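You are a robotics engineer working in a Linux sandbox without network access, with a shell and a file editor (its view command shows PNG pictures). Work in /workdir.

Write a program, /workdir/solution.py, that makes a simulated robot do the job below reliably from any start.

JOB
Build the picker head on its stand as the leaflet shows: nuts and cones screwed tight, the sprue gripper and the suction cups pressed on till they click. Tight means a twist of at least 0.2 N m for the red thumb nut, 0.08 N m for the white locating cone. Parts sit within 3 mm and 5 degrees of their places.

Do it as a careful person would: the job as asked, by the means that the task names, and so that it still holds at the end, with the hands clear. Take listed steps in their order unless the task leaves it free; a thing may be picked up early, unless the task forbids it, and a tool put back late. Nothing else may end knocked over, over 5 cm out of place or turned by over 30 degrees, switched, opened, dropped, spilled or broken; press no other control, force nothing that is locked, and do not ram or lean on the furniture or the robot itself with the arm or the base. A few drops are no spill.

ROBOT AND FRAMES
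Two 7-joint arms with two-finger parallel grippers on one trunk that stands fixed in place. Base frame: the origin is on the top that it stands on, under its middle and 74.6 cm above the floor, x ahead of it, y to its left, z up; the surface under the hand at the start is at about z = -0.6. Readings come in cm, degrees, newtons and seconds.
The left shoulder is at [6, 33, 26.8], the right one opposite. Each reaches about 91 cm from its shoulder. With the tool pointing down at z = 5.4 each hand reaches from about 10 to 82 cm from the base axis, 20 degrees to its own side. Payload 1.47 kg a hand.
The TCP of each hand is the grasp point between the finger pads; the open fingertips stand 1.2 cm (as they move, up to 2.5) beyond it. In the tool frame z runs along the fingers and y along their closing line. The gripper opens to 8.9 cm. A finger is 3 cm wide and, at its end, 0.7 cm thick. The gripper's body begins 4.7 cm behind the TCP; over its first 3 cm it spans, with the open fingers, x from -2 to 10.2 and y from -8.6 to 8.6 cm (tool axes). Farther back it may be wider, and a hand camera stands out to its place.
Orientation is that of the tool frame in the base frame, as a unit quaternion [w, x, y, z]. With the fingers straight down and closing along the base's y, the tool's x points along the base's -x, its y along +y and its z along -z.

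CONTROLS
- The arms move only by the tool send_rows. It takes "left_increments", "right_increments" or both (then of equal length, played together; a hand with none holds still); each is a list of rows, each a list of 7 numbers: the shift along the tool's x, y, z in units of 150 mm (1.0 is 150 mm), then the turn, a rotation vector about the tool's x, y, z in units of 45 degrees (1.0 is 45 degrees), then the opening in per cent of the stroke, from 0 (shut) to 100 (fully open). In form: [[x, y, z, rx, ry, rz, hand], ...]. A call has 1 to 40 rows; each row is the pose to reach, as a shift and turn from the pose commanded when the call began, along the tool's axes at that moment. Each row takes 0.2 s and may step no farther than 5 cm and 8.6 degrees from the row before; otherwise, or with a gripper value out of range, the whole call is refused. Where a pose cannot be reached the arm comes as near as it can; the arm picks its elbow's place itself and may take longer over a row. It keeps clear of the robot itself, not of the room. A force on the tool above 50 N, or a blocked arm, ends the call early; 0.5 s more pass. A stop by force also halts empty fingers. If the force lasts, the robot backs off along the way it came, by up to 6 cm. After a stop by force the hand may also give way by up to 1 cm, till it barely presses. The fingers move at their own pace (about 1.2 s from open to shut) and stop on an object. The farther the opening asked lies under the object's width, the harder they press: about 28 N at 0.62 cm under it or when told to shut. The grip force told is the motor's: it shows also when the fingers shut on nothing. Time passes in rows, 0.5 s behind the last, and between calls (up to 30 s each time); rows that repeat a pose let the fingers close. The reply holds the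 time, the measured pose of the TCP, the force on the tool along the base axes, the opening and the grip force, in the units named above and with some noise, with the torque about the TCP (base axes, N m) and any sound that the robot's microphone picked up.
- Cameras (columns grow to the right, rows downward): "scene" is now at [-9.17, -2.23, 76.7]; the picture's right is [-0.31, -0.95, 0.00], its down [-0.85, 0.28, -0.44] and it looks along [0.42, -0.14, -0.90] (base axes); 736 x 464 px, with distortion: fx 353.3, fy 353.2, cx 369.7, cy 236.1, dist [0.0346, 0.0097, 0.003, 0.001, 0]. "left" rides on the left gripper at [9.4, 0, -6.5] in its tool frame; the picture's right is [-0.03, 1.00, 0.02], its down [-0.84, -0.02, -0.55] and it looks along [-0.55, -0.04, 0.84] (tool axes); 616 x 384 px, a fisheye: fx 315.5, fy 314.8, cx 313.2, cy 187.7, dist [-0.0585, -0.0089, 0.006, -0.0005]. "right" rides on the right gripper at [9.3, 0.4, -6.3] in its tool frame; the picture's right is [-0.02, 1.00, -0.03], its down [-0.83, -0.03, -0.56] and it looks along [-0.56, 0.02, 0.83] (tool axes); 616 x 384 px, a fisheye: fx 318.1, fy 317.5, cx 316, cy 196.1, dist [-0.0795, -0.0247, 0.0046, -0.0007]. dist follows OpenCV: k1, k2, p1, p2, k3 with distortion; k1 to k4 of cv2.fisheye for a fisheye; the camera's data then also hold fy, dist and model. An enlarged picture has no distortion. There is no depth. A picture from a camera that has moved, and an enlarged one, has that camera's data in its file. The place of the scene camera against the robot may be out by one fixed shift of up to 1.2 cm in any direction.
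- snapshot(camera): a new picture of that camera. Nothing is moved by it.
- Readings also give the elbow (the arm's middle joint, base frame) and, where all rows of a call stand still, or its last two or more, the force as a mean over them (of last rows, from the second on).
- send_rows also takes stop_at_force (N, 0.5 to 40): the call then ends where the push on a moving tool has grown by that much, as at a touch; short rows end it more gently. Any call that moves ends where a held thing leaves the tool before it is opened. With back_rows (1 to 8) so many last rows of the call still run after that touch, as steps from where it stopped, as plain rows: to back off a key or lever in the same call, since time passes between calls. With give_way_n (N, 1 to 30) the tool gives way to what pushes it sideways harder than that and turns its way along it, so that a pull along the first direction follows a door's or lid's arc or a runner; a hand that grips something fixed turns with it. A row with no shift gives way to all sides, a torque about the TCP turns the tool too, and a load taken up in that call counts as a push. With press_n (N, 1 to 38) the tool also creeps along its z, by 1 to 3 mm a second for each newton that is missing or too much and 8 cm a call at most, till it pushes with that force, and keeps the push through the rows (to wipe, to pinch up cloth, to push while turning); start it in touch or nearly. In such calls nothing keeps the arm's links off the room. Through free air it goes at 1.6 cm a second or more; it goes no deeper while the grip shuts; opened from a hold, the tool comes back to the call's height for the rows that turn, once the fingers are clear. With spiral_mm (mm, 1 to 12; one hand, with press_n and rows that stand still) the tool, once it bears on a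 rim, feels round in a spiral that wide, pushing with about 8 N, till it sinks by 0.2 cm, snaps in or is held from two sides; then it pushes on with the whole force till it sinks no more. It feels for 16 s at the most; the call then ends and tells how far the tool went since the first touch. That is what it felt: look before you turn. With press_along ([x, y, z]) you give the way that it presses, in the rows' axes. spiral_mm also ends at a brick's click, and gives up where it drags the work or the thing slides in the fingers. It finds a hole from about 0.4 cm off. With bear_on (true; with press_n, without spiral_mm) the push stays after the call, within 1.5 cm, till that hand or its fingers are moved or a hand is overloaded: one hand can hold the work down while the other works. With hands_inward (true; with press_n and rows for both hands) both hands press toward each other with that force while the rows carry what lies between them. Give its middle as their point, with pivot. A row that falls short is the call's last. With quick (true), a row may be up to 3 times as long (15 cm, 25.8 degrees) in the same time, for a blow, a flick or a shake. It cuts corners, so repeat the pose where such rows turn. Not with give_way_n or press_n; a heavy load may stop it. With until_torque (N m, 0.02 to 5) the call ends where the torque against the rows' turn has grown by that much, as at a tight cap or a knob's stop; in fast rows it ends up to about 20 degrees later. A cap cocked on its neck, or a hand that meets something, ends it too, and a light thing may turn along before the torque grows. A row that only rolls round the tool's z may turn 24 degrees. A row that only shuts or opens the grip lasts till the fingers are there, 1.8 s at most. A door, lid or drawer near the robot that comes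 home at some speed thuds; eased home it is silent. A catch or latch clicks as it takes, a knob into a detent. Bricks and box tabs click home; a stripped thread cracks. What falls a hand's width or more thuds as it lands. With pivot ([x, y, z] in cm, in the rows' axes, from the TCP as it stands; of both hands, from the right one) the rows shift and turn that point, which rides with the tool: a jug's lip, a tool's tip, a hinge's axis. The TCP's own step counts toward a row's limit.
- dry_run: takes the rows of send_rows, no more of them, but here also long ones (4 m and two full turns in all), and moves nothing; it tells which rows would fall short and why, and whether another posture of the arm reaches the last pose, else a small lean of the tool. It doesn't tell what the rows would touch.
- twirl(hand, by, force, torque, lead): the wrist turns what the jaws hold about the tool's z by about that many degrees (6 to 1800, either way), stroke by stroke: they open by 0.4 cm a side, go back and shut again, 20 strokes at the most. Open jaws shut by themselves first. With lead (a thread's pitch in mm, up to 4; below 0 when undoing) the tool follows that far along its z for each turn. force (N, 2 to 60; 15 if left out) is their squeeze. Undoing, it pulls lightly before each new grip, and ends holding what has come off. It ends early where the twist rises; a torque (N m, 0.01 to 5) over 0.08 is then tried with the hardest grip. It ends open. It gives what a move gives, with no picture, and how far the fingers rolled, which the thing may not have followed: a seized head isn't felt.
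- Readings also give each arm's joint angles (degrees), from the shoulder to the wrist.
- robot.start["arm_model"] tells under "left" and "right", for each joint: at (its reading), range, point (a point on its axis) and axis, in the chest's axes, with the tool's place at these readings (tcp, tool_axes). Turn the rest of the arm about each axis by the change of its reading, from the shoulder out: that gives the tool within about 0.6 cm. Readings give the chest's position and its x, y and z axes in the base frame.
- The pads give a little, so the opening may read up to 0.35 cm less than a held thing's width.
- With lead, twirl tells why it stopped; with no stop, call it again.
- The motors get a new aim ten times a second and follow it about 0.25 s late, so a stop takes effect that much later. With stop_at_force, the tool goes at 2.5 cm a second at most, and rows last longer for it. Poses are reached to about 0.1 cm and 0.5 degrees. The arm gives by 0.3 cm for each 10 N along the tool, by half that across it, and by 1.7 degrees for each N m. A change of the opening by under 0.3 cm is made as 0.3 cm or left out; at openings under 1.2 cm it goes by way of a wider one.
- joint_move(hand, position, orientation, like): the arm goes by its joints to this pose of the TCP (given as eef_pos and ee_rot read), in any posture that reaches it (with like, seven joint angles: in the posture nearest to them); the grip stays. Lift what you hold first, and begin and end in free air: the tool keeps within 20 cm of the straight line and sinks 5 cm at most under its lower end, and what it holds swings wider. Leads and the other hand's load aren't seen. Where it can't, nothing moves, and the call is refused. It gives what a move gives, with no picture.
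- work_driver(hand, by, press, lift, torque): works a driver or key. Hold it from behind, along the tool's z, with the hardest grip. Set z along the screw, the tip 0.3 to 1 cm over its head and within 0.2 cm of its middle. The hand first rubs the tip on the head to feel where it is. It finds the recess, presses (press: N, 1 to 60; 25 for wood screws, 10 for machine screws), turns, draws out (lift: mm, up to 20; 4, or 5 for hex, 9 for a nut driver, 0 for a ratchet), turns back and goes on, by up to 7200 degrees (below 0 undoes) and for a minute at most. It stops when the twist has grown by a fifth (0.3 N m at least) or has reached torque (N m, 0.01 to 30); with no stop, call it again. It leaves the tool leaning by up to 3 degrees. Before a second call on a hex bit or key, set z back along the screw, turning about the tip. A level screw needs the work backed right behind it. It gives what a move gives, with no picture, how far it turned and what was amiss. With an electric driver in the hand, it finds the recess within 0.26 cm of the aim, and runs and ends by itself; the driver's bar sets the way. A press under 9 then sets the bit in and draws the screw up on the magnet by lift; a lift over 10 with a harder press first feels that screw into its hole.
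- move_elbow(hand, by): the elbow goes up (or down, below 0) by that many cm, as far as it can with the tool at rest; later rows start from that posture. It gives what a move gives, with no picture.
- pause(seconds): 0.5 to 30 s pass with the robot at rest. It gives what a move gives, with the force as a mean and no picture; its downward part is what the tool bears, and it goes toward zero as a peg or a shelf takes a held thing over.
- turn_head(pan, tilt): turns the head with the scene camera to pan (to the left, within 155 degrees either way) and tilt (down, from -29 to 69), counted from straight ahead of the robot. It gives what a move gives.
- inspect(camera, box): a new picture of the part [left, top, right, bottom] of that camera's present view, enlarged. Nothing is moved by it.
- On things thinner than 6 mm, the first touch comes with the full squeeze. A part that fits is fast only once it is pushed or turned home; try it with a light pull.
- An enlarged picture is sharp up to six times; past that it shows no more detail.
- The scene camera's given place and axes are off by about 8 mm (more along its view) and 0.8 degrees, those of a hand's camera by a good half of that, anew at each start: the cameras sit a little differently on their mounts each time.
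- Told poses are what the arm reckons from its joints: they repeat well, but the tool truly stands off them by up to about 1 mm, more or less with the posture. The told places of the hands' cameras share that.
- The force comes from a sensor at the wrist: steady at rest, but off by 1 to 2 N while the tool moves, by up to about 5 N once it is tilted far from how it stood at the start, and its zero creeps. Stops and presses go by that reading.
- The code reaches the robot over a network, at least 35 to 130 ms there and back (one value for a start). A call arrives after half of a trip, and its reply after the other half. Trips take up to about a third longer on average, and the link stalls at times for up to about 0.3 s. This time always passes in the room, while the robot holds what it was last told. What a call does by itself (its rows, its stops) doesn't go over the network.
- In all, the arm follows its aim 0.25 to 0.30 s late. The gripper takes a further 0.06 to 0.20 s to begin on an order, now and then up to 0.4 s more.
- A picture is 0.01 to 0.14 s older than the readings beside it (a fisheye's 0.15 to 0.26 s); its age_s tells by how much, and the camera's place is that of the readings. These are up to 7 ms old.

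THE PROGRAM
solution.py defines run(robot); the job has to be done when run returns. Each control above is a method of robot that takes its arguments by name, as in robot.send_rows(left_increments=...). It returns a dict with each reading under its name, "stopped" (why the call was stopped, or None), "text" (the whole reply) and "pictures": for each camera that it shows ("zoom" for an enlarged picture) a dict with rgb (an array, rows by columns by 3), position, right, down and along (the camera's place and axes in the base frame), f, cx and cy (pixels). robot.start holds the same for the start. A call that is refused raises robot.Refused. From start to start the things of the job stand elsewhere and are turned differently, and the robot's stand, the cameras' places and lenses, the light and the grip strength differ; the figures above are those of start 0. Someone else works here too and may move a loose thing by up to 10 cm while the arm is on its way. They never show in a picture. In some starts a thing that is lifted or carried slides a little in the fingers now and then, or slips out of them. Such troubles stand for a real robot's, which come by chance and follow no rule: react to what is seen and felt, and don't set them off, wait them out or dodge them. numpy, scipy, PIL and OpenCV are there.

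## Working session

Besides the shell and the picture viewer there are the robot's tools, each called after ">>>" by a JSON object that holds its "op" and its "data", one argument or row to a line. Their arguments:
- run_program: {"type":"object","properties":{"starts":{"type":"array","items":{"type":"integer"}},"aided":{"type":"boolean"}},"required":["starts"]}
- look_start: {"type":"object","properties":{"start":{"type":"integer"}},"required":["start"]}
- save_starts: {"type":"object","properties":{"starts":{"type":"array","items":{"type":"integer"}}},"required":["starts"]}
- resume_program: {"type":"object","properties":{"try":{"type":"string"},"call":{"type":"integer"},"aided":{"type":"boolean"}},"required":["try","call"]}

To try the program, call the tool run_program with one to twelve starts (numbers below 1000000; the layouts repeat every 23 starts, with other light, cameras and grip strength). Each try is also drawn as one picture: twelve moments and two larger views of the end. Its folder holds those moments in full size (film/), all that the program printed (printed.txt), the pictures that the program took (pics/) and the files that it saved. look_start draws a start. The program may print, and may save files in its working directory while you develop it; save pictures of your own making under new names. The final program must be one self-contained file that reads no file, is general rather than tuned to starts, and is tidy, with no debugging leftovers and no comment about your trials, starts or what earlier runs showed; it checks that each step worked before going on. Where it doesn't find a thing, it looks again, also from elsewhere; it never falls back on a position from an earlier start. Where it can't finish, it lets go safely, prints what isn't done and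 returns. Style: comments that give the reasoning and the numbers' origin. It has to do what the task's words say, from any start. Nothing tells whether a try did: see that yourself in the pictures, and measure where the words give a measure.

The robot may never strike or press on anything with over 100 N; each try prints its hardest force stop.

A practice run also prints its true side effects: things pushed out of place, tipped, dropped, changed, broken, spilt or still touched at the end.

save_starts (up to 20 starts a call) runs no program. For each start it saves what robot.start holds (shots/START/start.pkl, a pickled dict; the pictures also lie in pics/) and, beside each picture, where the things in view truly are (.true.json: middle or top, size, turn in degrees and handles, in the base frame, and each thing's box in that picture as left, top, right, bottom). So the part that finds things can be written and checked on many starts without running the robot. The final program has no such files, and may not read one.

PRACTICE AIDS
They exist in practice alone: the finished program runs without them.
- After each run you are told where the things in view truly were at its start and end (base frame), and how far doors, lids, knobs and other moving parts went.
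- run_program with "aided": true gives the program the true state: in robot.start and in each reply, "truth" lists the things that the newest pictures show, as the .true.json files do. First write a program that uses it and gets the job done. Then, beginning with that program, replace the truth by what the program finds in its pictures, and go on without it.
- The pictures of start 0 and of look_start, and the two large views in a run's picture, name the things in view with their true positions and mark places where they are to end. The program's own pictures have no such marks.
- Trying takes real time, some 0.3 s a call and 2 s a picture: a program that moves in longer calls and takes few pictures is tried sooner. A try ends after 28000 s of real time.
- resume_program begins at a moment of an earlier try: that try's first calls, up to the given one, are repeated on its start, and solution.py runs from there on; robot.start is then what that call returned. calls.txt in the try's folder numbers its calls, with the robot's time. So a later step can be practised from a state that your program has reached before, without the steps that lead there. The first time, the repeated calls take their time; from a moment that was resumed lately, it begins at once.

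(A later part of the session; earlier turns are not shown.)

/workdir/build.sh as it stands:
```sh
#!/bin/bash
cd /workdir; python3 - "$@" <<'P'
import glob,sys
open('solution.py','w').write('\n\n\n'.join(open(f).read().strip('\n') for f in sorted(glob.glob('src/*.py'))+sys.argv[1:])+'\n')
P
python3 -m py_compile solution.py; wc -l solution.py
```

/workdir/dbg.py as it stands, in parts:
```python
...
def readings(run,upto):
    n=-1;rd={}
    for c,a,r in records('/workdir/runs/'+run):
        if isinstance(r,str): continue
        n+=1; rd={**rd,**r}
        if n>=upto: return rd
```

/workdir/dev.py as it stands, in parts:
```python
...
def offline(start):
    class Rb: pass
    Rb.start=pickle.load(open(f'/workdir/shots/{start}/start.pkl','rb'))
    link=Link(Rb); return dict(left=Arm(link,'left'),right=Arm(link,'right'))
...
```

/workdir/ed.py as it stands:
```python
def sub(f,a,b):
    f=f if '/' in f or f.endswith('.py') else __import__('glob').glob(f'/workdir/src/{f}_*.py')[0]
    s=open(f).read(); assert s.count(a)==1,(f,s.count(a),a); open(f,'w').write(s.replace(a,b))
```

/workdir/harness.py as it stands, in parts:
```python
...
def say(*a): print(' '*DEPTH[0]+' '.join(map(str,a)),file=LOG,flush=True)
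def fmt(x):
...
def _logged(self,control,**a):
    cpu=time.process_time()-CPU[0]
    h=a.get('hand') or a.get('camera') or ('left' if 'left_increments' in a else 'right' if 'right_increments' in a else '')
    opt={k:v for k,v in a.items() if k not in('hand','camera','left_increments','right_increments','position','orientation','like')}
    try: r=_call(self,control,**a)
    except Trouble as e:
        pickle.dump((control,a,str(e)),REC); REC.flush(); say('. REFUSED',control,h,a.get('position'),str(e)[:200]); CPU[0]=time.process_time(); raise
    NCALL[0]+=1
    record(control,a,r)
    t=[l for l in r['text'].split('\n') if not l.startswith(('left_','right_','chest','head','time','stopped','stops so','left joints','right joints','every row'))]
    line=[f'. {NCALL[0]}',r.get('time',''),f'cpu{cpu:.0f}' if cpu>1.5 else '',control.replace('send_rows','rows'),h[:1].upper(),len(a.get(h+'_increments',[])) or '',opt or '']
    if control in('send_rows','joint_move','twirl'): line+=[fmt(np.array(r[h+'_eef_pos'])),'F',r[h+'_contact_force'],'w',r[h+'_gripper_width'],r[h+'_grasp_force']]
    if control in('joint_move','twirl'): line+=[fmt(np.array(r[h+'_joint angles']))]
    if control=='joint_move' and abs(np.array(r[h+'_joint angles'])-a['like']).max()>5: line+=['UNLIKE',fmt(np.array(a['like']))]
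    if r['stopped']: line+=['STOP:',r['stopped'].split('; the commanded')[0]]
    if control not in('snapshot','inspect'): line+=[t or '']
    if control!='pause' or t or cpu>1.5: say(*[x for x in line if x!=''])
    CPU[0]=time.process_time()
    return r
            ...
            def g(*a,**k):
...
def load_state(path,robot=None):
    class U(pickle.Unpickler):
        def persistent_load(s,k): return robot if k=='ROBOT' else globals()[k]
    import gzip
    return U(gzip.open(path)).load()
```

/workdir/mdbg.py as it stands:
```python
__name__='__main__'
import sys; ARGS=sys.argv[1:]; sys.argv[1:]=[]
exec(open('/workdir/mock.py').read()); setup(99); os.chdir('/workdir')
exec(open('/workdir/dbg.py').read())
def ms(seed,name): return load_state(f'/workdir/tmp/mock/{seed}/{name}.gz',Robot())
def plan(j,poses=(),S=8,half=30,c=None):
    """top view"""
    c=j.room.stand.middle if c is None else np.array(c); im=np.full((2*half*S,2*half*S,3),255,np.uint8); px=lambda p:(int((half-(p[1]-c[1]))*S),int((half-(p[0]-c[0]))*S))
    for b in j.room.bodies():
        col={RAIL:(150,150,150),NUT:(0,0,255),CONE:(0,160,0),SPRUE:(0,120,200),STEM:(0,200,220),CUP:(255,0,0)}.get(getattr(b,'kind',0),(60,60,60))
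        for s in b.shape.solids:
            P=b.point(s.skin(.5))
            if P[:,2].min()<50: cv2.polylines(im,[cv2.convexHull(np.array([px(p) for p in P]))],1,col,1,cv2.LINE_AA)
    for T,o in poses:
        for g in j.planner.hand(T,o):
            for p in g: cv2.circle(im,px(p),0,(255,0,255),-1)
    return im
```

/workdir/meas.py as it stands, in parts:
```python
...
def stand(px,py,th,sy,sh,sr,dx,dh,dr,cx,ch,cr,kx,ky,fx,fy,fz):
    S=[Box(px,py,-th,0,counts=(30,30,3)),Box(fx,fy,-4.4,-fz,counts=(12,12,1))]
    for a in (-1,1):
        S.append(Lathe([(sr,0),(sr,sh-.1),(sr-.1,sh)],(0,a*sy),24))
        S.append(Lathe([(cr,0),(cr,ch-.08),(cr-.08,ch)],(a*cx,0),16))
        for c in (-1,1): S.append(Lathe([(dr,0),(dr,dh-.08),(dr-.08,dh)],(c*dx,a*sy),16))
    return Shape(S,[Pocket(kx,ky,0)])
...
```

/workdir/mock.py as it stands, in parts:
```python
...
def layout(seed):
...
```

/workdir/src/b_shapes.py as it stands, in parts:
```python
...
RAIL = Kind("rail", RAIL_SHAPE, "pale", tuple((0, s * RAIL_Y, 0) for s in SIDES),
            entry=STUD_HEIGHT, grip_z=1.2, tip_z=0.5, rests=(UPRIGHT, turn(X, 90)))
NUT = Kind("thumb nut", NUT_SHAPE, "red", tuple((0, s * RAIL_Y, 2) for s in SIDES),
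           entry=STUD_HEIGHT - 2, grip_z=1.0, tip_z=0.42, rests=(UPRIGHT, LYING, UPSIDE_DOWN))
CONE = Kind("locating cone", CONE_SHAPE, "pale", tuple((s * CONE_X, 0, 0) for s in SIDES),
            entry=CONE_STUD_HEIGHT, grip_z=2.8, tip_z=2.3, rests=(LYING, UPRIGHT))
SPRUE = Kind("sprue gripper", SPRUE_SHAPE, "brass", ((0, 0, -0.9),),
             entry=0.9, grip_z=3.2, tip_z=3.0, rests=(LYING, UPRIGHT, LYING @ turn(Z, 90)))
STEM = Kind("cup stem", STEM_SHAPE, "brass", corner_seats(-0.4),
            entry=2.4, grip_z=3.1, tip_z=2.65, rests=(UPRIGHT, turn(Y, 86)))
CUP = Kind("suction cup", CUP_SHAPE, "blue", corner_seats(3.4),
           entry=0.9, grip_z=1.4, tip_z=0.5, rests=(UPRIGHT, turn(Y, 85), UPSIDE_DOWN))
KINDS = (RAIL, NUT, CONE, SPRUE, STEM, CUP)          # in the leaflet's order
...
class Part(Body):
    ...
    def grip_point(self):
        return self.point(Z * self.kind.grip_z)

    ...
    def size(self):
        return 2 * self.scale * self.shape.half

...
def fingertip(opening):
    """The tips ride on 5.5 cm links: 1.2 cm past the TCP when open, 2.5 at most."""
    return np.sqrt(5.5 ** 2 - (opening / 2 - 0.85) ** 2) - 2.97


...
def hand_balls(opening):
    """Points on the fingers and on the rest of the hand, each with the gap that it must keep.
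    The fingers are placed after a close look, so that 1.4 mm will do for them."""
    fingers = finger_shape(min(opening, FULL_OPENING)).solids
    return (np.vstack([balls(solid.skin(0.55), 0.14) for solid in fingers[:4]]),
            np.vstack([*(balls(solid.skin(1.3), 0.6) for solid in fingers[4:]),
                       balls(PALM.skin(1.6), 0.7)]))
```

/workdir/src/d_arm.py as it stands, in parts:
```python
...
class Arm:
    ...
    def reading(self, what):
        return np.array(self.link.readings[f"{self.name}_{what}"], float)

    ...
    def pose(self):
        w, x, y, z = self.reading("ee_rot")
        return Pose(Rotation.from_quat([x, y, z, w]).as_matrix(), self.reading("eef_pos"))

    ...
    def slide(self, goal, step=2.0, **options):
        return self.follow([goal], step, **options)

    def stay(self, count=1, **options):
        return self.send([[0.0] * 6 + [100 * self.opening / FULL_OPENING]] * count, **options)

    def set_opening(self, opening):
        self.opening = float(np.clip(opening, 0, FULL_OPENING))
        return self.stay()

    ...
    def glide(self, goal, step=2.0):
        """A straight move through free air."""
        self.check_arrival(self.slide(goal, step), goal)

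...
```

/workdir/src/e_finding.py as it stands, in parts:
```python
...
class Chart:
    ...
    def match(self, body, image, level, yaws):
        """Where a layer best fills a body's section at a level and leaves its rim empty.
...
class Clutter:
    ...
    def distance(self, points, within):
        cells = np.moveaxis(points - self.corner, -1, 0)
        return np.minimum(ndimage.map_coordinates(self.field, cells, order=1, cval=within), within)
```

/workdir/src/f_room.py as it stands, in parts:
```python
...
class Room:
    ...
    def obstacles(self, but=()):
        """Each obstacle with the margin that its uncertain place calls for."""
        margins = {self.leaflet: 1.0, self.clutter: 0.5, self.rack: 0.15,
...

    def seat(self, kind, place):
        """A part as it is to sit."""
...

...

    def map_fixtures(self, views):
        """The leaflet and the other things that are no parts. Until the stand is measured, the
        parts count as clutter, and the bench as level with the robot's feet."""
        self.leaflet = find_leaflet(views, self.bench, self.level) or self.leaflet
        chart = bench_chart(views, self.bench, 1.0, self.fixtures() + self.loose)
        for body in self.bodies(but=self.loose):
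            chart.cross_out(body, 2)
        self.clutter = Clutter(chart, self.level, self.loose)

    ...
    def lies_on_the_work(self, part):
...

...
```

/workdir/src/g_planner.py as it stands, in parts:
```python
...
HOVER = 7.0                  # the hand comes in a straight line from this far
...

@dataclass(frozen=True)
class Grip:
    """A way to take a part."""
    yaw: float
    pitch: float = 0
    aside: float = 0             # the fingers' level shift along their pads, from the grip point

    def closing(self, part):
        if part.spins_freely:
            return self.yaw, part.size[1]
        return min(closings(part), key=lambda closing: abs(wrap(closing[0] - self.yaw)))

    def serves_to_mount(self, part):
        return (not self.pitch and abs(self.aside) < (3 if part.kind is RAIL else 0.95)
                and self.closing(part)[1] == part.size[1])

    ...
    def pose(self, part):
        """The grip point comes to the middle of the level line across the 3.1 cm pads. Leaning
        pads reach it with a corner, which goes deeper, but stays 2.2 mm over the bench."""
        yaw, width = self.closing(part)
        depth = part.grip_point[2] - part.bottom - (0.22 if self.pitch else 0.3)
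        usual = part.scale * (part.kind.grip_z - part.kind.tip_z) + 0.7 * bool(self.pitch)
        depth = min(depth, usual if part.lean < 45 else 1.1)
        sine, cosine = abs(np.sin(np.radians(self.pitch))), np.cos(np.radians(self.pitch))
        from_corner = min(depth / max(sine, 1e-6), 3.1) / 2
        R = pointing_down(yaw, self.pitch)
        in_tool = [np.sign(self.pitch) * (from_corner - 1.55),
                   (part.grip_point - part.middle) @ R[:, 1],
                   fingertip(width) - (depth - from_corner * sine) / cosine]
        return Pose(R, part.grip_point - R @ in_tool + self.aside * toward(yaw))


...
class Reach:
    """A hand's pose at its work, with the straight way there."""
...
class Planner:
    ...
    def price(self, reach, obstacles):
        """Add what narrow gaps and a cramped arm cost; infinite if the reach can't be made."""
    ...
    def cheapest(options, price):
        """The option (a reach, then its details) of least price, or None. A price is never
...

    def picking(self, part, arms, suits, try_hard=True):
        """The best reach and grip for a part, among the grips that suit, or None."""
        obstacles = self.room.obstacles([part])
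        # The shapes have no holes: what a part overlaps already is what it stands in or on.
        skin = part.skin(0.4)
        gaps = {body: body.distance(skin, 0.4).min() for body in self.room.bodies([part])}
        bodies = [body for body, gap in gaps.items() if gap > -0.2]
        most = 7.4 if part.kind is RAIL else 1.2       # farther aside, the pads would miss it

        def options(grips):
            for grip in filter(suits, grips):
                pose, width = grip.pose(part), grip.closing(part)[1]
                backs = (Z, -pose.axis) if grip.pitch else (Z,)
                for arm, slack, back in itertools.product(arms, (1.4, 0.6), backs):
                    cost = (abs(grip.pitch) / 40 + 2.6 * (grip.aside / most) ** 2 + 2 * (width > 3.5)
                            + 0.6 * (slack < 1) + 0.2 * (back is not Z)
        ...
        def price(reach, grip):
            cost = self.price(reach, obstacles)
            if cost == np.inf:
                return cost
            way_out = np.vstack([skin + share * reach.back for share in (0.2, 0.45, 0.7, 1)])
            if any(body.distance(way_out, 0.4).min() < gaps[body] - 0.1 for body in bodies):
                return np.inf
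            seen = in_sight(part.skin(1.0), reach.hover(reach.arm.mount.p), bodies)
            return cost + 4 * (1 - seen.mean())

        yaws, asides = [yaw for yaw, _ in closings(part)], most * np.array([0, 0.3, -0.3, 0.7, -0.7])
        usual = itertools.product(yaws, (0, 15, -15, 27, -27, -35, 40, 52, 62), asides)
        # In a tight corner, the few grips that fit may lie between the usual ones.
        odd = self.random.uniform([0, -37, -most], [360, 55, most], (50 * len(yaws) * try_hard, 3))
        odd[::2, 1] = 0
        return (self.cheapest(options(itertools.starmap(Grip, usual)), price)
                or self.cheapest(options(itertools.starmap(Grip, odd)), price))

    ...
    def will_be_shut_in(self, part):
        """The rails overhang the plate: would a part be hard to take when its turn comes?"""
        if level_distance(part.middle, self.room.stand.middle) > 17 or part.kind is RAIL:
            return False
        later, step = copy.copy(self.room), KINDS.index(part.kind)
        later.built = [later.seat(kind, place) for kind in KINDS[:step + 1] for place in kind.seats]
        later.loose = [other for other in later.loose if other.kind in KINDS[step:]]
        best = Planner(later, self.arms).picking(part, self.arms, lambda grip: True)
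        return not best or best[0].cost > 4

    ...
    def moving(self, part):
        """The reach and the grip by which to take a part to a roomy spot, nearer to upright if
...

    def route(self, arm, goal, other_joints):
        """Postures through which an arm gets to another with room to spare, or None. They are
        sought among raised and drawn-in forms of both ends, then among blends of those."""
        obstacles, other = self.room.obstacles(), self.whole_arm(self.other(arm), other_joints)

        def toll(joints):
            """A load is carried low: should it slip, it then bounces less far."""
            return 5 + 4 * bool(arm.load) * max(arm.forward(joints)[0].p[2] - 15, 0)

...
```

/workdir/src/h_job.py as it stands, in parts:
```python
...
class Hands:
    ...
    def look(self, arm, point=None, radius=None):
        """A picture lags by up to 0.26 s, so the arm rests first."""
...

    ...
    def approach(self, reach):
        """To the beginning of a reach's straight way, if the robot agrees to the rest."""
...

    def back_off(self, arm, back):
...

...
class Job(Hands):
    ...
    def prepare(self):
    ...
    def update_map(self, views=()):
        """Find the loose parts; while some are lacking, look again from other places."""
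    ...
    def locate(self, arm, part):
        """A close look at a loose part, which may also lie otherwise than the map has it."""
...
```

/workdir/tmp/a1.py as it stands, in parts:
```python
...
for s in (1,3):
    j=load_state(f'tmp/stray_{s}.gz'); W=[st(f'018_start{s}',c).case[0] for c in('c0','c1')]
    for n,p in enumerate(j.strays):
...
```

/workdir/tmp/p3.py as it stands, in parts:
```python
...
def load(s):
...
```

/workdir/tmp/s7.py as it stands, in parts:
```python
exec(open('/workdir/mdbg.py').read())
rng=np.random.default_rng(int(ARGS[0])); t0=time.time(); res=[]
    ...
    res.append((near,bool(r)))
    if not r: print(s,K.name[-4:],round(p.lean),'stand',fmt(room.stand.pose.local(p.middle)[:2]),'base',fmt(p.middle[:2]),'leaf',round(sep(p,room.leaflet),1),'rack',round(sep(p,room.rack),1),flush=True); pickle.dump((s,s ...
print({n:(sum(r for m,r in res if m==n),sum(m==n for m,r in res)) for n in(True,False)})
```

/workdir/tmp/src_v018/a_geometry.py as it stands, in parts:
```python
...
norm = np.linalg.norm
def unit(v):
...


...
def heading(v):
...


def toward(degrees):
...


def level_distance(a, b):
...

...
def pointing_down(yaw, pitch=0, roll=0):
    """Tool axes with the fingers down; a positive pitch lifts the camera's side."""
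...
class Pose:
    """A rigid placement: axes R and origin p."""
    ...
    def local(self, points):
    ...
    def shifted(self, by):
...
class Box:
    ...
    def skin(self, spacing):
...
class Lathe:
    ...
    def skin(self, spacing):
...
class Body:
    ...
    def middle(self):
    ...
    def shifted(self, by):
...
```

```bash
cd /workdir && cp -r src tmp/src_v019; python3 lg.py 019 | grep -v "^fills" | cut -c1-210; python3 lg.py 019 | grep "^fills" | sed 's/.*\]//' | tr '\n' ';'
```

```text
## 019_start10
161 ! approach TROUBLE there is no clear way for the right arm
376 . REFUSED joint_move right [24.114955257565853 13.698096528488115 9.779624100823339] the robot refused: it found no way there; nothing moved
446 . REFUSED joint_move right [29.31670780007444 20.19254448871984 9.96136603707112] the robot refused: it found no way there; nothing moved
886 . 886 1816.9 rows R 2 [23.44 -45.55 2.78] F [-0.5 -0.5 0.1] w 2.41 8.1 STOP: the held thing left the tool
## 019_start11
460 . REFUSED joint_move right [20.168077168241698 6.494183486140798 9.631387160180868] the robot refused: it found no way there; nothing moved
## 019_start2
150 . 150 257.8 rows R 1 [21.26 4.88 2.45] F [-0.2 0.4 0.1] w 2.44 8.0 STOP: the held thing left the tool
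151 . 151 259.5 rows R 2 [21.23 4.88 2.44] F [0.0 0.1 0.2] w 2.48 7.5 STOP: the held thing left the tool
152 . 152 261.1 rows R 2 [21.22 4.89 2.45] F [-0.9 0.5 0.9] w 2.56 2.1 STOP: the held thing left the tool
153 . 153 262.5 rows R 2 [21.23 4.87 2.46] F [0.0 0.3 -0.3] w 2.84 1.0 STOP: the held thing left the tool
554 ! approach TROUBLE there is no clear way for the left arm
803 . 803 1824.2 rows R 2 [18.06 24.27 2.34] F [0.5 -0.5 0.8] w 2.4 9.9 STOP: the held thing left the tool
804 . 804 1825.2 rows R 2 [18.06 24.27 2.35] F [0.4 -0.7 0.7] w 2.44 6.9 STOP: the held thing left the tool
806 . 806 1827.5 rows R 4 [18.07 24.29 2.93] F [0.7 -0.2 0.6] w 2.52 8.4 STOP: the held thing left the tool
945 . 945 2056.9 rows L 1 [23.19 -17.68 2.35] F [0.2 0.6 0.1] w 2.32 3.8 STOP: the held thing left the tool
996 . 996 2120.5 rows R 2 [13.73 0.68 2.40] F [1.1 0.0 0.2] w 2.48 9.7 STOP: the held thing left the tool
997 . 997 2122.1 rows R 2 [13.73 0.67 2.40] F [1.2 -0.1 0.1] w 2.8 0.9 STOP: the held thing left the tool
998 . 998 2123.7 rows R 2 [13.74 0.67 2.42] F [1.1 0.0 0.0] w 2.6 1.3 STOP: the held thing left the tool
999 . 999 2125.9 rows R 2 [13.74 0.69 2.42] F [1.1 -0.2 0.3] w 2.32 4.3 STOP: the held thing left the tool
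1000 . 1000 2127.6 rows R 3 [13.76 0.69 4.59] F [1.3 -0.7 1.1] w 2.16 0.5 STOP: the held thing left the tool
1004 ! pick TROUBLE the suction cup left the fingers
1083 . 1083 2260.4 rows R 2 [28.91 -20.46 2.42] F [1.0 -0.8 0.9] w 2.56 3.1 STOP: the held thing left the tool
1084 . 1084 2262.0 rows R 2 [28.92 -20.45 2.44] F [1.0 -0.1 0.5] w 2.52 8.3 STOP: the held thing left the tool
1085 . 1085 2263.3 rows R 2 [28.92 -20.45 2.45] F [1.3 -0.2 0.6] w 2.36 4.8 STOP: the held thing left the tool
## 019_start26
121 . REFUSED joint_move left [45.47880042848725 30.628143930364878 4.43449836904696] the robot refused: it found no way there; nothing moved
619 . REFUSED joint_move left [21.914105693722462 -41.90972425308612 10.808829864586713] the robot refused: it found no way there; nothing moved
679 . 679 1601.7 rows L 2 [13.75 -18.39 2.15] F [-0.3 -0.7 0.7] w 2.32 3.8 STOP: the held thing left the tool
737 . 737 1670.6 rows L 1 [16.88 9.26 2.15] F [-0.6 -0.6 0.1] w 2.36 3.3 STOP: the held thing left the tool
738 . 738 1672.3 rows L 2 [16.87 9.27 2.16] F [-0.6 -0.6 0.5] w 2.24 9.5 STOP: the held thing left the tool
802 ! pick TROUBLE the suction cup needs another grip
811 . 811 1773.6 rows R 2 [31.20 -51.05 2.11] F [0.1 0.4 0.9] w 2.2 6.7 STOP: the held thing left the tool
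## 019_start30
435 . REFUSED joint_move left [35.40008472319684 2.973393239890342 6.0721921160829435] the robot refused: it found no way there; nothing moved
## 019_start4
112 ! pick TROUBLE the cup stem needs another grip
332 . REFUSED joint_move left [43.989024693037514 0.9898591502939382 9.789203751348616] the robot refused: it found no way there; nothing moved
758 ! pick TROUBLE the suction cup needs another grip
944 . 944 1948.8 rows R 2 [23.93 -43.50 3.22] F [-0.3 1.0 0.3] w 2.28 2.1 STOP: the held thing left the tool
945 . 945 1950.4 rows R 2 [23.93 -43.49 3.22] F [0.0 1.5 -0.2] w 2.69 0.1 STOP: the held thing left the tool
## 019_start48
184 ! pick TROUBLE the fingers did not get the rail
## 019_start52
424 ! pick TROUBLE the fingers did not get the locating cone
 spirals 5 end 1011; spirals 6 end 892; spirals 9 end 1133; spirals 9 end 905; spirals 6 end 1000; spirals 5 end 1021; spirals 10 end 1091; spirals 7 end 1094;
```

```bash
cd /workdir && python3 lg.py 019_start2 992 1006 | cut -c1-170; python3 lg.py 019_start48 176 190 | cut -c1-170; python3 lg.py 019_start52 418 424 | cut -c1-170
```

```text
  ~ fit_resting cup@[13.27 0.78 0.64]/0 moved [0.13 -0.01 0.00] [0.00 0.00 -0.00] share 0.79
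  ~ fit_resting cup@[12.23 1.07 0.62]/85 moved [0.03 -0.01 0.00] [-0.00 -0.00 -0.90] share 0.19
  ~ fit_resting cup@[12.42 0.86 0.62]/85 moved [0.03 -0.01 -0.00] [0.00 0.00 -1.04] share 0.23
  ~ fit_resting cup@[12.35 0.95 0.64]/180 moved [0.01 -0.04 -0.00] [-0.00 -0.00 0.00] share 0.19
  ~ fit_resting cup@[13.27 0.78 0.64]/0 moved [0.00 0.01 0.00] [0.00 0.00 -0.00] share 0.80
  ~ fit_resting cup@[13.28 0.78 0.65]/0 moved [0.00 -0.00 0.00] [0.00 0.00 -0.00] share 0.80
 < locate  = cup@[13.27 0.78 0.64]/0
 . 993 2114.7 rows R 1 [13.63 0.68 9.39] F [1.1 0.1 0.1] w 4.16 0.0
 . 994 2118.2 rows R 14 {s4} [13.73 0.69 2.37] F [1.1 -0.1 0.2] w 4.16 0.1
 . 995 2119.6 rows R 1 [13.73 0.68 2.40] F [1.1 -0.1 0.1] w 2.0 20.2
 . 996 2120.5 rows R 2 [13.73 0.68 2.40] F [1.1 0.0 0.2] w 2.48 9.7 STOP: the held thing left the tool
 . 997 2122.1 rows R 2 [13.73 0.67 2.40] F [1.2 -0.1 0.1] w 2.8 0.9 STOP: the held thing left the tool
 . 998 2123.7 rows R 2 [13.74 0.67 2.42] F [1.1 0.0 0.0] w 2.6 1.3 STOP: the held thing left the tool
 . 999 2125.9 rows R 2 [13.74 0.69 2.42] F [1.1 -0.2 0.3] w 2.32 4.3 STOP: the held thing left the tool
 . 1000 2127.6 rows R 3 [13.76 0.69 4.59] F [1.3 -0.7 1.1] w 2.16 0.5 STOP: the held thing left the tool
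 . 1001 2128.8 rows R 3 [13.72 0.63 9.50] F [1.1 0.3 0.2] w 2.12 0.0
 . 1002 2129.9 rows R 2 [13.71 0.62 9.45] F [1.0 0.1 0.0] w 2.12 0.0
 . 1003 2130.9 rows R 2 [13.72 0.62 9.46] F [1.3 0.1 0.1] w 2.12 0.1
 . 1004 2131.9 rows R 2 [13.71 0.62 9.46] F [1.1 0.2 0.1] w 2.12 0.0
 ! pick TROUBLE the suction cup left the fingers
> recover the suction cup left the fingers
> approach R[27.80 23.65 10.65]y105p0o3.8c2.8
. 176 288.6 rows R 15 {s4} [45.74 25.91 2.47] F [-0.1 0.3 0.8] w 3.67 0.0
. 177 289.9 rows R 1 [45.74 25.92 2.48] F [0.0 0.0 0.6] w 1.67 0.0
. 178 290.9 rows R 2 [45.74 25.92 2.48] F [0.0 0.0 0.7] w 1.67 0.0
. 179 291.9 rows R 2 [45.74 25.92 2.48] F [0.0 0.0 0.7] w 1.67 0.1
. 180 292.9 rows R 2 [45.74 25.92 2.48] F [0.1 0.0 0.8] w 1.67 0.1
. 181 293.9 rows R 2 [45.74 25.92 2.48] F [0.1 0.0 0.7] w 1.67 0.0
. 182 295.1 rows R 1 [45.74 25.92 2.47] F [0.1 0.1 0.7] w 3.67 0.0
. 183 296.5 rows R 4 [45.75 25.95 4.63] F [0.1 -0.6 0.7] w 3.67 0.0
. 184 297.7 rows R 3 [45.71 25.87 9.45] F [0.1 -0.3 0.6] w 3.67 0.1
! pick TROUBLE the fingers did not get the rail
> recover the fingers did not get the rail
> update_map 
> survey 
 . 185 299.2 rows L 1 [16.34 71.59 40.01] F [0.1 -0.2 0.1] w 8.87 0.1
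 . 186 301.2 rows R 1 [45.72 25.88 9.44] F [0.4 -0.4 0.7] w 8.87 0.0
 . 418 1001.3 rows R 2 [19.50 11.57 2.28] F [-0.5 -0.4 0.0] w 1.28 0.2
 . 419 1002.3 rows R 2 [19.50 11.57 2.28] F [-0.5 -0.5 0.0] w 1.28 0.0
 . 420 1003.3 rows R 2 [19.50 11.57 2.28] F [-0.5 -0.4 0.0] w 1.28 0.0
 . 421 1004.3 rows R 2 [19.50 11.57 2.29] F [-0.5 -0.5 -0.1] w 1.28 0.0
 . 422 1005.5 rows R 1 [19.50 11.57 2.28] F [-0.5 -0.5 -0.1] w 3.28 0.0
 . 423 1006.9 rows R 4 [19.51 11.53 4.43] F [-0.5 -0.4 -0.3] w 3.28 0.0
 . 424 1008.1 rows R 3 [19.48 11.65 9.29] F [-0.5 -0.1 0.0] w 3.28 0.0
 ! pick TROUBLE the fingers did not get the locating cone
> recover the fingers did not get the locating cone
> update_map 
> survey 
```

```bash
cd /workdir && python3 - <<'E'
import glob,re
for run in ['019_start2','019_start48','019_start26','019_start4','019_start30']:
    L=open(f'runs/{run}/log.txt').read().split('\n'); print(run)
    for i,l in enumerate(L):
        m=re.search(r'> pick cup.*o([\d.]+)c.*(G\(.*\))',l)
        if m:
            seq=[];on=0
            for x in L[i+1:]:
                if '< locate' in x: on=1
                if on and re.match(r' *[>!]',x): break
                w=re.search(r'rows .* w ([\d.]+) ([\d.]+)( STOP)?',x)
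                if on and w and float(w[1])<3: seq.append(f"{w[1]}/{float(w[2]):.0f}{'!' if w[3] else ''}")
            print('  ',m[2][:14],' '.join(seq))
E
```

```text
019_start2
   G(240,0,0.0) 2.44/8! 2.48/8! 2.56/2! 2.84/1! 2.28/4 2.28/4 2.28/4
   G(285,0,0.0) 2.0/19 2.4/10! 2.44/7! 1.96/20 2.52/8! 2.28/5
   G(270,0,-0.36) 2.28/4 2.28/4 2.28/4 2.28/4
   G(240,-27,-0.3 2.2/6 2.2/5 2.2/6 2.2/6
   G(0,0,0.0) 2.32/4! 2.32/4 2.32/3 2.32/3
   G(165,-15,0.0) 2.0/20 2.48/10! 2.8/1! 2.6/1! 2.32/4! 2.16/0! 2.12/0 2.12/0 2.12/0 2.12/0
   G(165,-15,0.0) 2.28/4 2.28/4 2.28/4 2.28/4
   G(0,0,0.0) 1.96/20 2.56/3! 2.52/8! 2.36/5! 2.24/4 2.24/4 2.24/5
019_start48
   G(285,0,0.0) 2.29/5 2.29/4 2.29/4 2.29/5
   G(165,-15,0.0) 2.29/5 2.29/4 2.29/4 2.29/4
   G(150,0,0.0) 2.32/4 2.32/4 2.32/3 2.32/4
   G(240,-35,-0.3 2.29/5 2.32/4 2.32/4 2.32/4
   G(0,0,0.0) 2.32/4 2.32/4 2.32/4 2.32/4
   G(210,27,0.36) 2.32/4 2.32/4 2.32/4 2.32/4
   G(0,0,0.0) 2.32/4 2.32/4 2.32/4 2.32/4
019_start26
   G(15,0,0.0) 1.84/19 2.32/4! 2.04/5 2.04/5 2.04/5
   G(135,0,0.0) 2.36/3! 2.24/10! 2.04/5 2.04/4 2.04/4
   G(45,0,0.0) 
   G(120,0,0.0) 1.88/15 2.2/7! 2.04/4 2.04/6 2.04/5
   G(135,0,0.0) 2.04/4 2.04/5 2.04/5 2.04/4
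019_start4
   G(105,0,0.0) 
   G(0,0,0.0) 1.96/6 1.96/6 1.96/6 1.96/6
   G(135,0,0.0) 1.96/6 1.96/6 1.96/6 1.96/6
   G(300,0,-0.84) 1.91/6 1.91/6 1.91/6 1.91/5
   G(165,-27,0.0) 1.84/17 2.28/2! 2.69/0! 2.0/4 2.0/5 2.0/4
   G(0,0,0.0) 2.0/5 2.0/5 2.0/5 2.0/4
019_start30
   G(315,0,0.0) 2.2/5 2.2/4 2.2/4 2.2/4
   G(60,0,-0.36) 2.2/4 2.2/4 2.2/4 2.2/4
   G(255,0,0.0) 2.16/4 2.16/4 2.16/4 2.16/5
   G(105,0,0.0) 2.2/4 2.2/4 2.2/4 2.2/5
```

```bash
cd /workdir && cat > x8.py <<'E'
NAMES={'rail':RAIL,'nut':NUT,'cone':CONE,'gripper':SPRUE,'stem':STEM,'cup':CUP}
def build(self):
    self.prepare(); room=self.room; pl=self.planner
    def easiest(kind):
        plans=[(p,pl.picking(p,self.arms,lambda g:not g.pitch and not g.aside,False)) for p in room.loose if p.kind is kind]
        return min([x for x in plans if x[1]],key=lambda x:x[1][0].cost)
    def true(arm,part):
        self.look(arm); T=[np.array(t['centre']) for t in self.link.readings['truth'] if NAMES.get(t['name'].split()[-1]) is part.kind]
        return min(T,key=lambda q:norm(q-part.middle))
    part,(reach,grip)=easiest(CUP); arm=reach.arm; arm.set_opening(reach.opening); self.approach(reach); arm.slide(reach.pose.shifted(3*Z),.5); arm.glide(reach.hover)
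    try:
        part=self.locate(arm,part); arm.slide(grip.pose(part),.5,stop_at_force=4); w=part.size[1]
        for name,steps in dict(direct=[-.62],two=[.1,-.62],three=[.05,-.28,-.62],light=[-.3],hard=[-1.0]).items():
            out=[]
            for k in range(6):
                for s in steps: r=arm.set_opening(w+s)
                seq=[f"{arm.width:.1f}/{arm.reading('grasp_force'):.0f}"+'!'*bool(r['stopped'])]
                for _ in range(2): r=arm.stay(2); seq.append(f"{arm.width:.1f}/{arm.reading('grasp_force'):.0f}"+'!'*bool(r['stopped']))
                out.append(' '.join(seq)); arm.set_opening(reach.opening); arm.stay(2)
            say('CUP',name,' | '.join(out))
        self.back_off(arm,reach.back)
    except Trouble as e: say('skipped',e); self.update_map()
    for kind,pitch,across,force in((SPRUE,0,0,3),(SPRUE,35,0,6),(CONE,0,0,3),(CONE,35,0,6),(CONE,0,1,3),(NUT,0,0,3),(NUT,35,1,3),(CUP,0,0,3)):
        try:
            part,(reach,grip)=easiest(kind); arm=reach.arm; top=np.r_[part.grip_point[:2],part.skin(.3)[:,2].max()]; opts=[]
            for yaw in grip.yaw+np.arange(0,360,45):
                R=pointing_down(yaw,pitch); opts.append((Reach(arm,Pose(R,top-R@[-1.55*np.sign(pitch),0,fingertip(0)]),HOVER*Z,0),))
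            reach=pl.cheapest(opts,lambda r:pl.price(r,room.obstacles([part])))[0]
            u=max((toward(grip.closing(part)[0]+90*across+s) for s in(0,180)),key=lambda u:-pl.price(replace(reach,pose=reach.pose.shifted(3*u)),room.obstacles([part])))
            arm.set_opening(0); self.approach(reach); a=true(arm,part); pose=reach.pose.shifted((a-part.middle)*[1,1,0])
            arm.slide(pose.shifted(.7*Z),.5,stop_at_force=4); arm.slide(pose.shifted(-.4*Z),.2,stop_at_force=3); p0=arm.pose.p
            r=arm.slide(arm.pose.shifted(3*u),.2,press_n=force); F=arm.reading('contact_force'); p1=arm.pose.p
            self.back_off(arm,HOVER*Z); b=true(arm,part)
            say('DRAG',kind.name,pitch,across,force,'u',fmt(3*u),'tool',fmt(p1-p0),'part',fmt(b-a),'F',F,r['stopped'])
            room.loose[room.loose.index(part)]=part.shifted((b-part.middle)*[1,1,0])
        except Exception as e: say('skipped',repr(e))
Job.build=build
E
./build.sh harness.py x8.py main.py
```

```text
2558 solution.py
```

>>> {"op": "run_program", "data": {
  "starts": [2,26],
  "aided": true
}}

```text
start 2: the program ran to its end; ended at 495 s after 309 calls; force stops 0; side effects: none; picture: runs/020_start2/film.png
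truly, at the start (base frame, cm): aluminium rail middle [47.4, 27.4, 0.4], turned -140.0 degrees; aluminium rail middle [42.3, 47.9, 0.4], turned 133.0 degrees; brass cup stem middle [20.2, 10.1, 1.9], turned -63.0 degrees; brass cup stem middle [23.1, -29.6, 1.9], turned 74.0 degrees; brass cup stem middle [11.7, 11.9, 1.9], turned 176.0 degrees; brass cup stem middle [-7.7, 7.5, 1.9], turned -104.0 degrees; red thumb nut middle [21.9, 28.1, 0.2], turned -113.0 degrees; white locating cone middle [32.8, 8.5, 0.4], turned 45.0 degrees; red thumb nut middle [30.9, 24.5, 0.2], turned -30.0 degrees; white locating cone middle [20.5, 38.3, 0.4], turned 63.0 degrees; blue suction cup middle [13.4, 0.8, 0.7], turned -146.0 degrees; blue suction cup middle [34.1, 21.1, 0.7], turned -60.0 degrees; blue suction cup middle [18.1, 24.4, 0.7], turned 174.0 degrees; blue suction cup middle [21.3, 5.0, 0.7], turned 5.0 degrees; sprue gripper middle [32.4, -22.3, 0.4], turned 170.0 degrees; leaflet middle [53.6, 0.2, 13.1], turned -131.0 degrees
truly, at the end (base frame, cm): aluminium rail middle [47.4, 27.4, 0.4], turned -140.0 degrees; aluminium rail middle [42.3, 47.9, 0.4], turned 133.0 degrees; brass cup stem middle [20.2, 10.1, 1.9], turned -63.0 degrees; brass cup stem middle [23.1, -29.6, 1.9], turned 74.0 degrees; brass cup stem middle [11.7, 11.9, 1.9], turned 176.0 degrees; brass cup stem middle [-7.7, 7.5, 1.9], turned -104.0 degrees; red thumb nut middle [21.9, 28.1, 0.2], turned -113.0 degrees; white locating cone middle [32.8, 8.5, 0.4], turned 45.0 degrees; red thumb nut middle [30.9, 24.5, 0.2], turned -30.0 degrees; white locating cone middle [20.5, 38.3, 0.4], turned 63.0 degrees; blue suction cup middle [13.4, 0.8, 0.7], turned -146.0 degrees; blue suction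 cup middle [34.1, 21.1, 0.7], turned -60.0 degrees; blue suction cup middle [18.1, 24.4, 0.7], turned 174.0 degrees; blue suction cup middle [20.9, 5.0, 0.7], turned 9.0 degrees; sprue gripper middle [32.4, -22.3, 0.4], turned 170.0 degrees; two-way radio middle [30.0, -42.2, 9.0], turned -107.0 degrees
The picker head is built.

start 26: the program ran to its end; ended at 607 s after 399 calls; force stops 0; side effects: none; picture: runs/020_start26/film.png
truly, at the start (base frame, cm): aluminium rail middle [34.4, 3.9, 0.1], turned -109.0 degrees; aluminium rail middle [44.4, 0.5, 0.1], turned 103.0 degrees; brass cup stem middle [31.8, -62.5, 1.4], turned -140.0 degrees; brass cup stem middle [16.1, -8.2, 1.4], turned -161.0 degrees; brass cup stem middle [21.2, -35.5, 1.4], turned 77.0 degrees; brass cup stem middle [21.6, -42.3, 1.4], turned 96.0 degrees; red thumb nut middle [26.4, -7.8, -0.1], turned -118.0 degrees; white locating cone middle [25.4, -29.2, 0.1], turned 19.0 degrees; red thumb nut middle [38.6, -19.0, -0.1], turned -103.0 degrees; white locating cone middle [20.8, 18.5, 0.1], turned -145.0 degrees; blue suction cup middle [27.4, -47.3, 0.3], turned -11.0 degrees; blue suction cup middle [17.0, 9.3, 0.3], turned 174.0 degrees; blue suction cup middle [13.6, -18.6, 0.3], turned -134.0 degrees; blue suction cup middle [33.1, -56.2, 0.3], turned 94.0 degrees; sprue gripper middle [23.2, 5.7, 0.1], turned -89.0 degrees; leaflet middle [59.7, -23.0, 12.2], turned -92.0 degrees
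truly, at the end (base frame, cm): aluminium rail middle [34.4, 3.9, 0.1], turned -109.0 degrees; aluminium rail middle [44.4, 0.5, 0.1], turned 103.0 degrees; brass cup stem middle [31.8, -62.5, 1.4], turned -140.0 degrees; brass cup stem middle [16.1, -8.2, 1.4], turned -161.0 degrees; brass cup stem middle [21.2, -35.5, 1.4], turned 77.0 degrees; brass cup stem middle [21.6, -42.3, 1.4], turned 96.0 degrees; red thumb nut middle [26.4, -7.8, -0.1], turned -118.0 degrees; white locating cone middle [25.4, -29.2, 0.1], turned 19.0 degrees; red thumb nut middle [38.6, -19.1, -0.1], turned -104.0 degrees; white locating cone middle [20.1, 19.7, 0.1], turned 123.0 degrees; blue suction cup middle [27.4, -47.3, 0.3], turned -11.0 degrees; blue suction cup middle [17.0, 9.3, 0.3], turned 174.0 degrees; blue suction cup middle [13.6, -18.6, 0.3], turned -134.0 degrees; blue suction cup middle [33.1, -56.3, 0.3], turned 92.0 degrees; sprue gripper middle [23.3, 6.1, 0.1], turned -90.0 degrees; stem rack middle [38.5, -38.9, 0.5], turned -87.0 degrees
The picker head is built.
```

```bash
cd /workdir && grep -hE "^ *(CUP|DRAG|skipped)" runs/020_*/log.txt | cut -c1-220
```

```text
CUP direct 2.3/4 2.3/4 2.3/3 | 1.9/20 2.5/8! 2.4/7! | 2.3/4 2.3/4 2.3/4 | 2.0/21 2.5/10! 2.3/5 | 2.2/10 2.7/1! 2.2/4 | 2.3/4 2.3/4 2.3/4
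CUP two 3.1/0 3.0/1! 2.3/4 | 2.2/5 2.2/4 2.2/4 | 2.3/4 2.3/4 2.3/4 | 2.1/18 2.3/5! 2.3/4 | 2.0/20 2.5/9! 2.2/4 | 2.3/4 2.3/4 2.3/4
CUP three 3.0/0 2.1/17! 2.8/1! | 2.4/5! 2.8/2! 2.6/4! | 3.0/0 2.3/4! 2.3/4 | 2.1/16 2.5/8! 2.2/8 | 2.8/1! 2.1/15 2.7/1! | 2.3/5! 2.3/4 2.3/4
CUP light 2.4/2 2.4/2 2.4/2 | 2.5/2 2.5/2 2.5/2 | 2.4/2 2.4/2 2.4/2 | 2.5/2 2.5/2 2.5/2 | 2.4/2 2.4/2 2.4/2 | 2.5/2 2.5/2 2.5/1
CUP hard 2.1/9 2.1/9 2.1/9 | 2.0/10 2.0/10 2.0/11 | 2.1/9 2.1/9 2.1/9 | 2.0/10 2.0/10 2.0/10 | 2.0/10 2.0/10 2.0/10 | 2.0/10 2.0/10 2.0/10
DRAG sprue gripper 0 0 3 u [-2.96 0.51 0.00] tool [-2.94 0.57 -0.44] part [0.00 0.00 0.00] F [0.  0.3 0.3] None
DRAG sprue gripper 35 0 6 u [2.96 -0.51 0.00] tool [3.41 -0.64 -0.72] part [0.00 0.00 0.00] F [-0.7 -0.1  0.7] None
skipped ValueError('min() iterable argument is empty')
skipped ValueError('min() iterable argument is empty')
skipped ValueError('min() iterable argument is empty')
skipped Trouble('there is no clear way for the right arm')
skipped Trouble('there is no clear way for the right arm')
skipped Trouble('there is no clear way for the right arm')
CUP direct 2.0/13 2.2/9! 2.9/0 | 2.0/5 2.0/5 2.0/5 | 2.0/5 2.0/5 2.0/5 | 2.0/5 2.0/5 2.0/5 | 2.1/4 2.1/4 2.1/5 | 1.9/13 2.3/10! 2.3/7!
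CUP two 2.0/1 2.2/6! 2.0/5 | 2.0/6 2.0/5 2.0/5 | 2.0/5 2.0/5 2.0/5 | 2.1/4 2.1/4 2.1/5 | 2.3/9! 2.1/5 2.1/5 | 1.9/11 2.2/8! 2.2/0
CUP three 2.1/5 2.1/5 2.1/4 | 2.2/6! 2.0/9 2.4/5! | 2.1/5 2.1/5 2.1/4 | 2.0/6 2.0/5 2.0/5 | 2.8/0 2.1/7! 2.0/3 | 2.1/4 2.1/5 2.1/5
CUP light 2.2/3 2.2/2 2.2/2 | 2.3/2 2.3/1 2.3/2 | 2.2/1 2.2/3 2.2/3 | 2.3/2 2.3/2 2.3/1 | 2.2/2 2.2/2 2.2/2 | 2.2/2 2.2/2 2.2/2
CUP hard 1.8/12 1.8/12 1.8/11 | 1.8/11 1.8/12 1.8/11 | 1.9/10 1.9/11 1.9/11 | 1.8/12 1.8/11 1.8/12 | 1.8/11 1.8/12 1.8/11 | 1.8/12 1.8/11 1.8/11
DRAG sprue gripper 0 0 3 u [0.04 -3.00 0.00] tool [-0.04 -3.03 0.00] part [0.00 -0.20 0.00] F [-0.8  0.5  2. ] None
DRAG sprue gripper 35 0 6 u [-0.04 3.00 0.00] tool [-0.01 3.00 0.02] part [0.10 0.60 0.00] F [-0.2  0.1  0.3] None
DRAG locating cone 0 0 3 u [-2.46 -1.72 0.00] tool [-2.44 -1.82 -0.15] part [-0.10 0.10 0.00] F [-0.1  0.2  0.2] None
DRAG locating cone 35 0 6 u [2.46 1.72 0.00] tool [2.62 1.73 -0.08] part [0.00 0.20 0.00] F [-0.2  0.7  2.6] None
DRAG locating cone 0 1 3 u [-1.72 2.46 0.00] tool [-1.79 2.36 -0.48] part [-0.60 0.90 0.00] F [0.1 0.2 0.2] None
DRAG thumb nut 0 0 3 u [1.50 -2.60 0.00] tool [1.48 -2.74 -0.20] part [0.00 0.00 0.00] F [ 0.3 -0.1  0.2] None
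DRAG thumb nut 35 1 3 u [2.12 2.12 0.00] tool [2.09 2.71 -0.79] part [0.00 -0.10 0.00] F [-0.1  0.   0.1] None
DRAG suction cup 0 0 3 u [-0.78 2.90 0.00] tool [-0.80 2.97 -0.04] part [0.00 -0.10 0.00] F [-0.7  0.2  1.6] None
```

```bash
cd /workdir; cat > tmp/e1.py <<'E'
from ed import sub
sub('g','''    def route(self''','''    def nudging(self, part):
        """A reach that sets the shut fingertips beside a part, and the level push that brings it
        to where a grip fits, or at least elsewhere; or None."""
        obstacles, but_part = self.room.obstacles(), self.room.obstacles([part])
        fingers, options = hand_balls(0)[0][:, :3], []
        for ahead in map(toward, heading(self.room.stand.pose.R[:, 0]) + np.arange(0, 360, 15)):
            for length in (2, 4, 7):
                if not self.room.can_shift(part, length * ahead):
                    break
                cost = 4 * (not self.picking(part.shifted(length * ahead), self.arms, any_grip,
                                             False, [part])) - length / 4
                for yaw, pitch, roll, aside, up in self.random.uniform(
                        [0, -35, -35, -0.5, 0.2], [360, 60, 35, 0.5, 1.1], (40, 5)):
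                    R = pointing_down(yaw, *self.random.random() * np.array([pitch, roll]))
                    tips = fingers @ R.T
                    at = part.middle + aside * part.radius * np.cross(Z, ahead) - fingertip(0) * R[:, 2]
                    at[2] = max(part.bottom, part.middle[2] - 1.2) + up - tips[:, 2].min()
                    while part.distance(tips + at, 1).min() < 0.25:
                        at -= 0.15 * ahead
                    back = HOVER * unit(Z - 2 * self.random.random() * R[:, 2])
                    options += [(Reach(arm, Pose(R, at), back, 0, cost), length * ahead)
                                for arm in self.arms]

        def price(reach, push):
            cost = self.price(reach, obstacles)
            for share in (1, 0.6, 0.3):
                if cost < np.inf:
                    on = replace(reach, pose=reach.pose.shifted(share * push))
                    cost = max(cost, self.price(on, but_part))
            return cost

        return self.cheapest(options, price)

    def route(self''')
sub('g','''    def picking(self, part, arms, suits, try_hard=True):
        """The best reach and grip for a part, among the grips that suit, or None."""
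        obstacles = self.room.obstacles([part])
        # The shapes have no holes: what a part overlaps already is what it stands in or on.
        skin = part.skin(0.4)
        gaps = {body: body.distance(skin, 0.4).min() for body in self.room.bodies([part])}
        bodies = [body for body, gap in gaps.items() if gap > -0.2]
''','''    def picking(self, part, arms, suits, try_hard=True, but=()):
        """The best reach and grip for a part, among the grips that suit, or None."""
        obstacles, bodies = self.room.obstacles([part, *but]), list(self.room.gaps_round(part, but))
''')
sub('g','''            if cost == np.inf:
                return cost
            way_out = np.vstack([skin + share * reach.back for share in (0.2, 0.45, 0.7, 1)])
            if any(body.distance(way_out, 0.4).min() < gaps[body] - 0.1 for body in bodies):
                return np.inf
''','''            if cost == np.inf or not self.room.can_shift(part, reach.back, but):
                return np.inf
''')
sub('g','self.arms, lambda grip: True)','self.arms, any_grip)')
sub('g','''@dataclass
class Reach:''','''def any_grip(grip):
    return True


@dataclass
class Reach:''')
sub('f','''    def map_fixtures(''','''    def gaps_round(self, part, but=()):
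        """The shapes have no holes, so what a part stands in or on overlaps it; that is left out."""
        skin = part.skin(0.4)
        gaps = {body: body.distance(skin, 0.4).min() for body in self.bodies([part, *but])}
        return {body: gap for body, gap in gaps.items() if gap > -0.2}

    def can_shift(self, part, by, but=()):
        way = np.vstack([part.skin(0.4) + share * by for share in (0.2, 0.45, 0.7, 1)])
        return all(body.distance(way, 0.4).min() > min(gap, 0.2) - 0.15
                   for body, gap in self.gaps_round(part, but).items())

    def map_fixtures(''')
sub('g','''from the grip point
''','''from the grip point
    rise: float = 0              # the share of its usual depth that the grip gives up
''')
sub('g','''        depth = min(depth, usual if part.lean < 45 else 1.1)
''','''        depth = (1 - self.rise) * min(depth, usual if part.lean < 45 else 1.1)
''')
sub('g','''        return (not self.pitch and abs(self.aside)''','''        return (not self.pitch and not self.rise and abs(self.aside)''')
sub('g','''        odd = self.random.uniform([0, -37, -most], [360, 55, most], (50 * len(yaws) * try_hard, 3))
        odd[::2, 1] = 0
''','''        odd = self.random.uniform([0, -37, -most, 0], [360, 55, most, 0.8], (1200 * try_hard, 4))
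        odd[::3, 1::2] = 0
''')
sub('g','most = 7.4 if part.kind is RAIL else 1.2 ','most = 7.4 if part.kind is RAIL else 1.2 ')
E
PYTHONPATH=. python3 tmp/e1.py; cat > tmp/s8.py <<'E'
exec(open('/workdir/mdbg.py').read())
def cases():
    f=open('tmp/hard.pkl','rb'); A=offline(0)
    for _ in range(13):
        s,step,R,p=pickle.load(f); room=layout(s); K=KINDS[step]; room.built=[room.seat(k,q) for k in KINDS[:step] for q in k.seats]
        part=Part(K.shape,Pose(R,p),room.scale,K); room.loose=[q for q in room.loose if q.kind in KINDS[step:] and level_distance(q.middle,room.stand.middle)>14 and norm(q.middle-p)>8]+[part]
        yield Planner(room,[A['left'],A['right']]),part
    for s in (0,1,3,5,7,10):
        j=load_state(f'tmp/stray_{s}.gz'); room=j.room; base=[p for p in room.loose if all(norm(p.middle-q.middle)>.6 for q in j.strays)]; rails=list(room.built)
        for p in j.strays:
            step=KINDS.index(p.kind); room.built=rails
            if room.lies_on_the_work(p) or (s==10 and p.kind is SPRUE):
                room.built=rails+[b for k in KINDS[1:step] for q in k.seats if (b:=room.seat(k,q)).distance(p.skin(.4)).min()>0]
                room.loose=[q for q in base if q.kind in KINDS[step:]]+[p]; yield j.planner,p
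if __name__=='__main__' and ARGS:
  for n,(pl,p) in enumerate(cases()):
    if n%2!=int(ARGS[0]): continue
    room=pl.room; t0=time.time(); out=[n,p.kind.name[-4:],round(p.lean),fmt(room.stand.pose.local(p.middle))]; room.caution=.1
    for _ in range(3):
        if r:=pl.moving(p): out+=['GRIP',fmt(r[1].rise)]; break
        r=pl.nudging(p)
        if not r: out+=['NONE']; break
        out+=['push',fmt(r[1]@room.stand.pose.R[:,:2]),fmt(r[0].cost)]; room.loose.remove(p); p=p.shifted(r[1]); room.loose.append(p)
    print(*out,round(time.time()-t0),flush=True)
E
(timeout 560 python3 tmp/s8.py 0 > tmp/m1.txt 2>&1 & timeout 560 python3 tmp/s8.py 1 > tmp/m2.txt 2>&1; wait; cat tmp/m1.txt tmp/m2.txt)
```

```text
0 cone 90 [-7.90 1.90 -3.40] push [0.52 1.93] 5.43 push [-0.52 1.93] 5.36 GRIP 0.32 121
2  cup 85 [-11.51 3.44 -3.20] GRIP 0 4
4 stem 86 [2.74 8.79 -3.64] push [-4.95 4.95] -0.65 GRIP 0 44
6 stem 86 [-8.75 5.67 -3.56] push [-3.46 -2.00] 1.34 GRIP 0 54
8 cone 90 [7.12 9.26 -3.40] GRIP 0 3
10 cone 90 [9.74 -2.69 -3.42] GRIP 0 6
12 cone 90 [-13.27 -41.86 -3.42] push [0.00 -2.00] 7.25 NONE 82
14  cup 47 [3.44 2.68 2.82] GRIP 0.77 6
16 stem 80 [1.99 -0.94 0.80] GRIP 0.68 3
18 pper 65 [-1.50 1.38 1.87] NONE 20
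20 rail 36 [-4.03 -8.54 1.77] GRIP 0 0
22 stem 90 [-1.95 1.84 0.86] push [-1.93 0.52] 2.15 GRIP 0 38
24  nut 85 [0.58 1.93 1.34] GRIP 0.78 13
26 stem 82 [-3.10 2.69 0.78] NONE 26
28  nut 150 [0.22 0.00 0.42] GRIP 0.80 8
1 stem 86 [-9.69 8.37 -3.64] push [2.00 0.00] 5.63 NONE 51
3  cup 85 [-6.48 7.65 -3.11] push [-3.86 -1.04] 0.98 GRIP 0 54
5 stem 86 [9.52 30.38 -3.43] push [0.52 1.93] 6.14 push [1.81 6.76] 5.20 push [1.41 -1.41] 5.19 212
7 cone 90 [-10.46 4.52 -3.15] push [2.83 2.83] 0.55 GRIP 0 56
9 stem 86 [7.30 7.13 -3.43] GRIP 0.30 14
11 pper 90 [-28.44 15.25 -3.15] GRIP 0 3
13 stem 81 [1.16 -2.27 0.81] NONE 13
15 stem 80 [1.18 -0.28 0.82] GRIP 0.50 18
17 stem 80 [1.85 2.21 0.66] GRIP 0.75 13
19 stem 81 [2.67 2.62 0.66] NONE 35
21  cup 86 [2.86 -1.27 1.25] NONE 45
23  cup 87 [-0.79 -2.26 1.28] GRIP 0 4
25 pper 89 [3.08 -0.09 1.66] GRIP 0 1
27  cup 87 [-3.73 -1.73 1.22] NONE 28
29 pper 90 [-6.93 7.64 -3.10] GRIP 0 8
```

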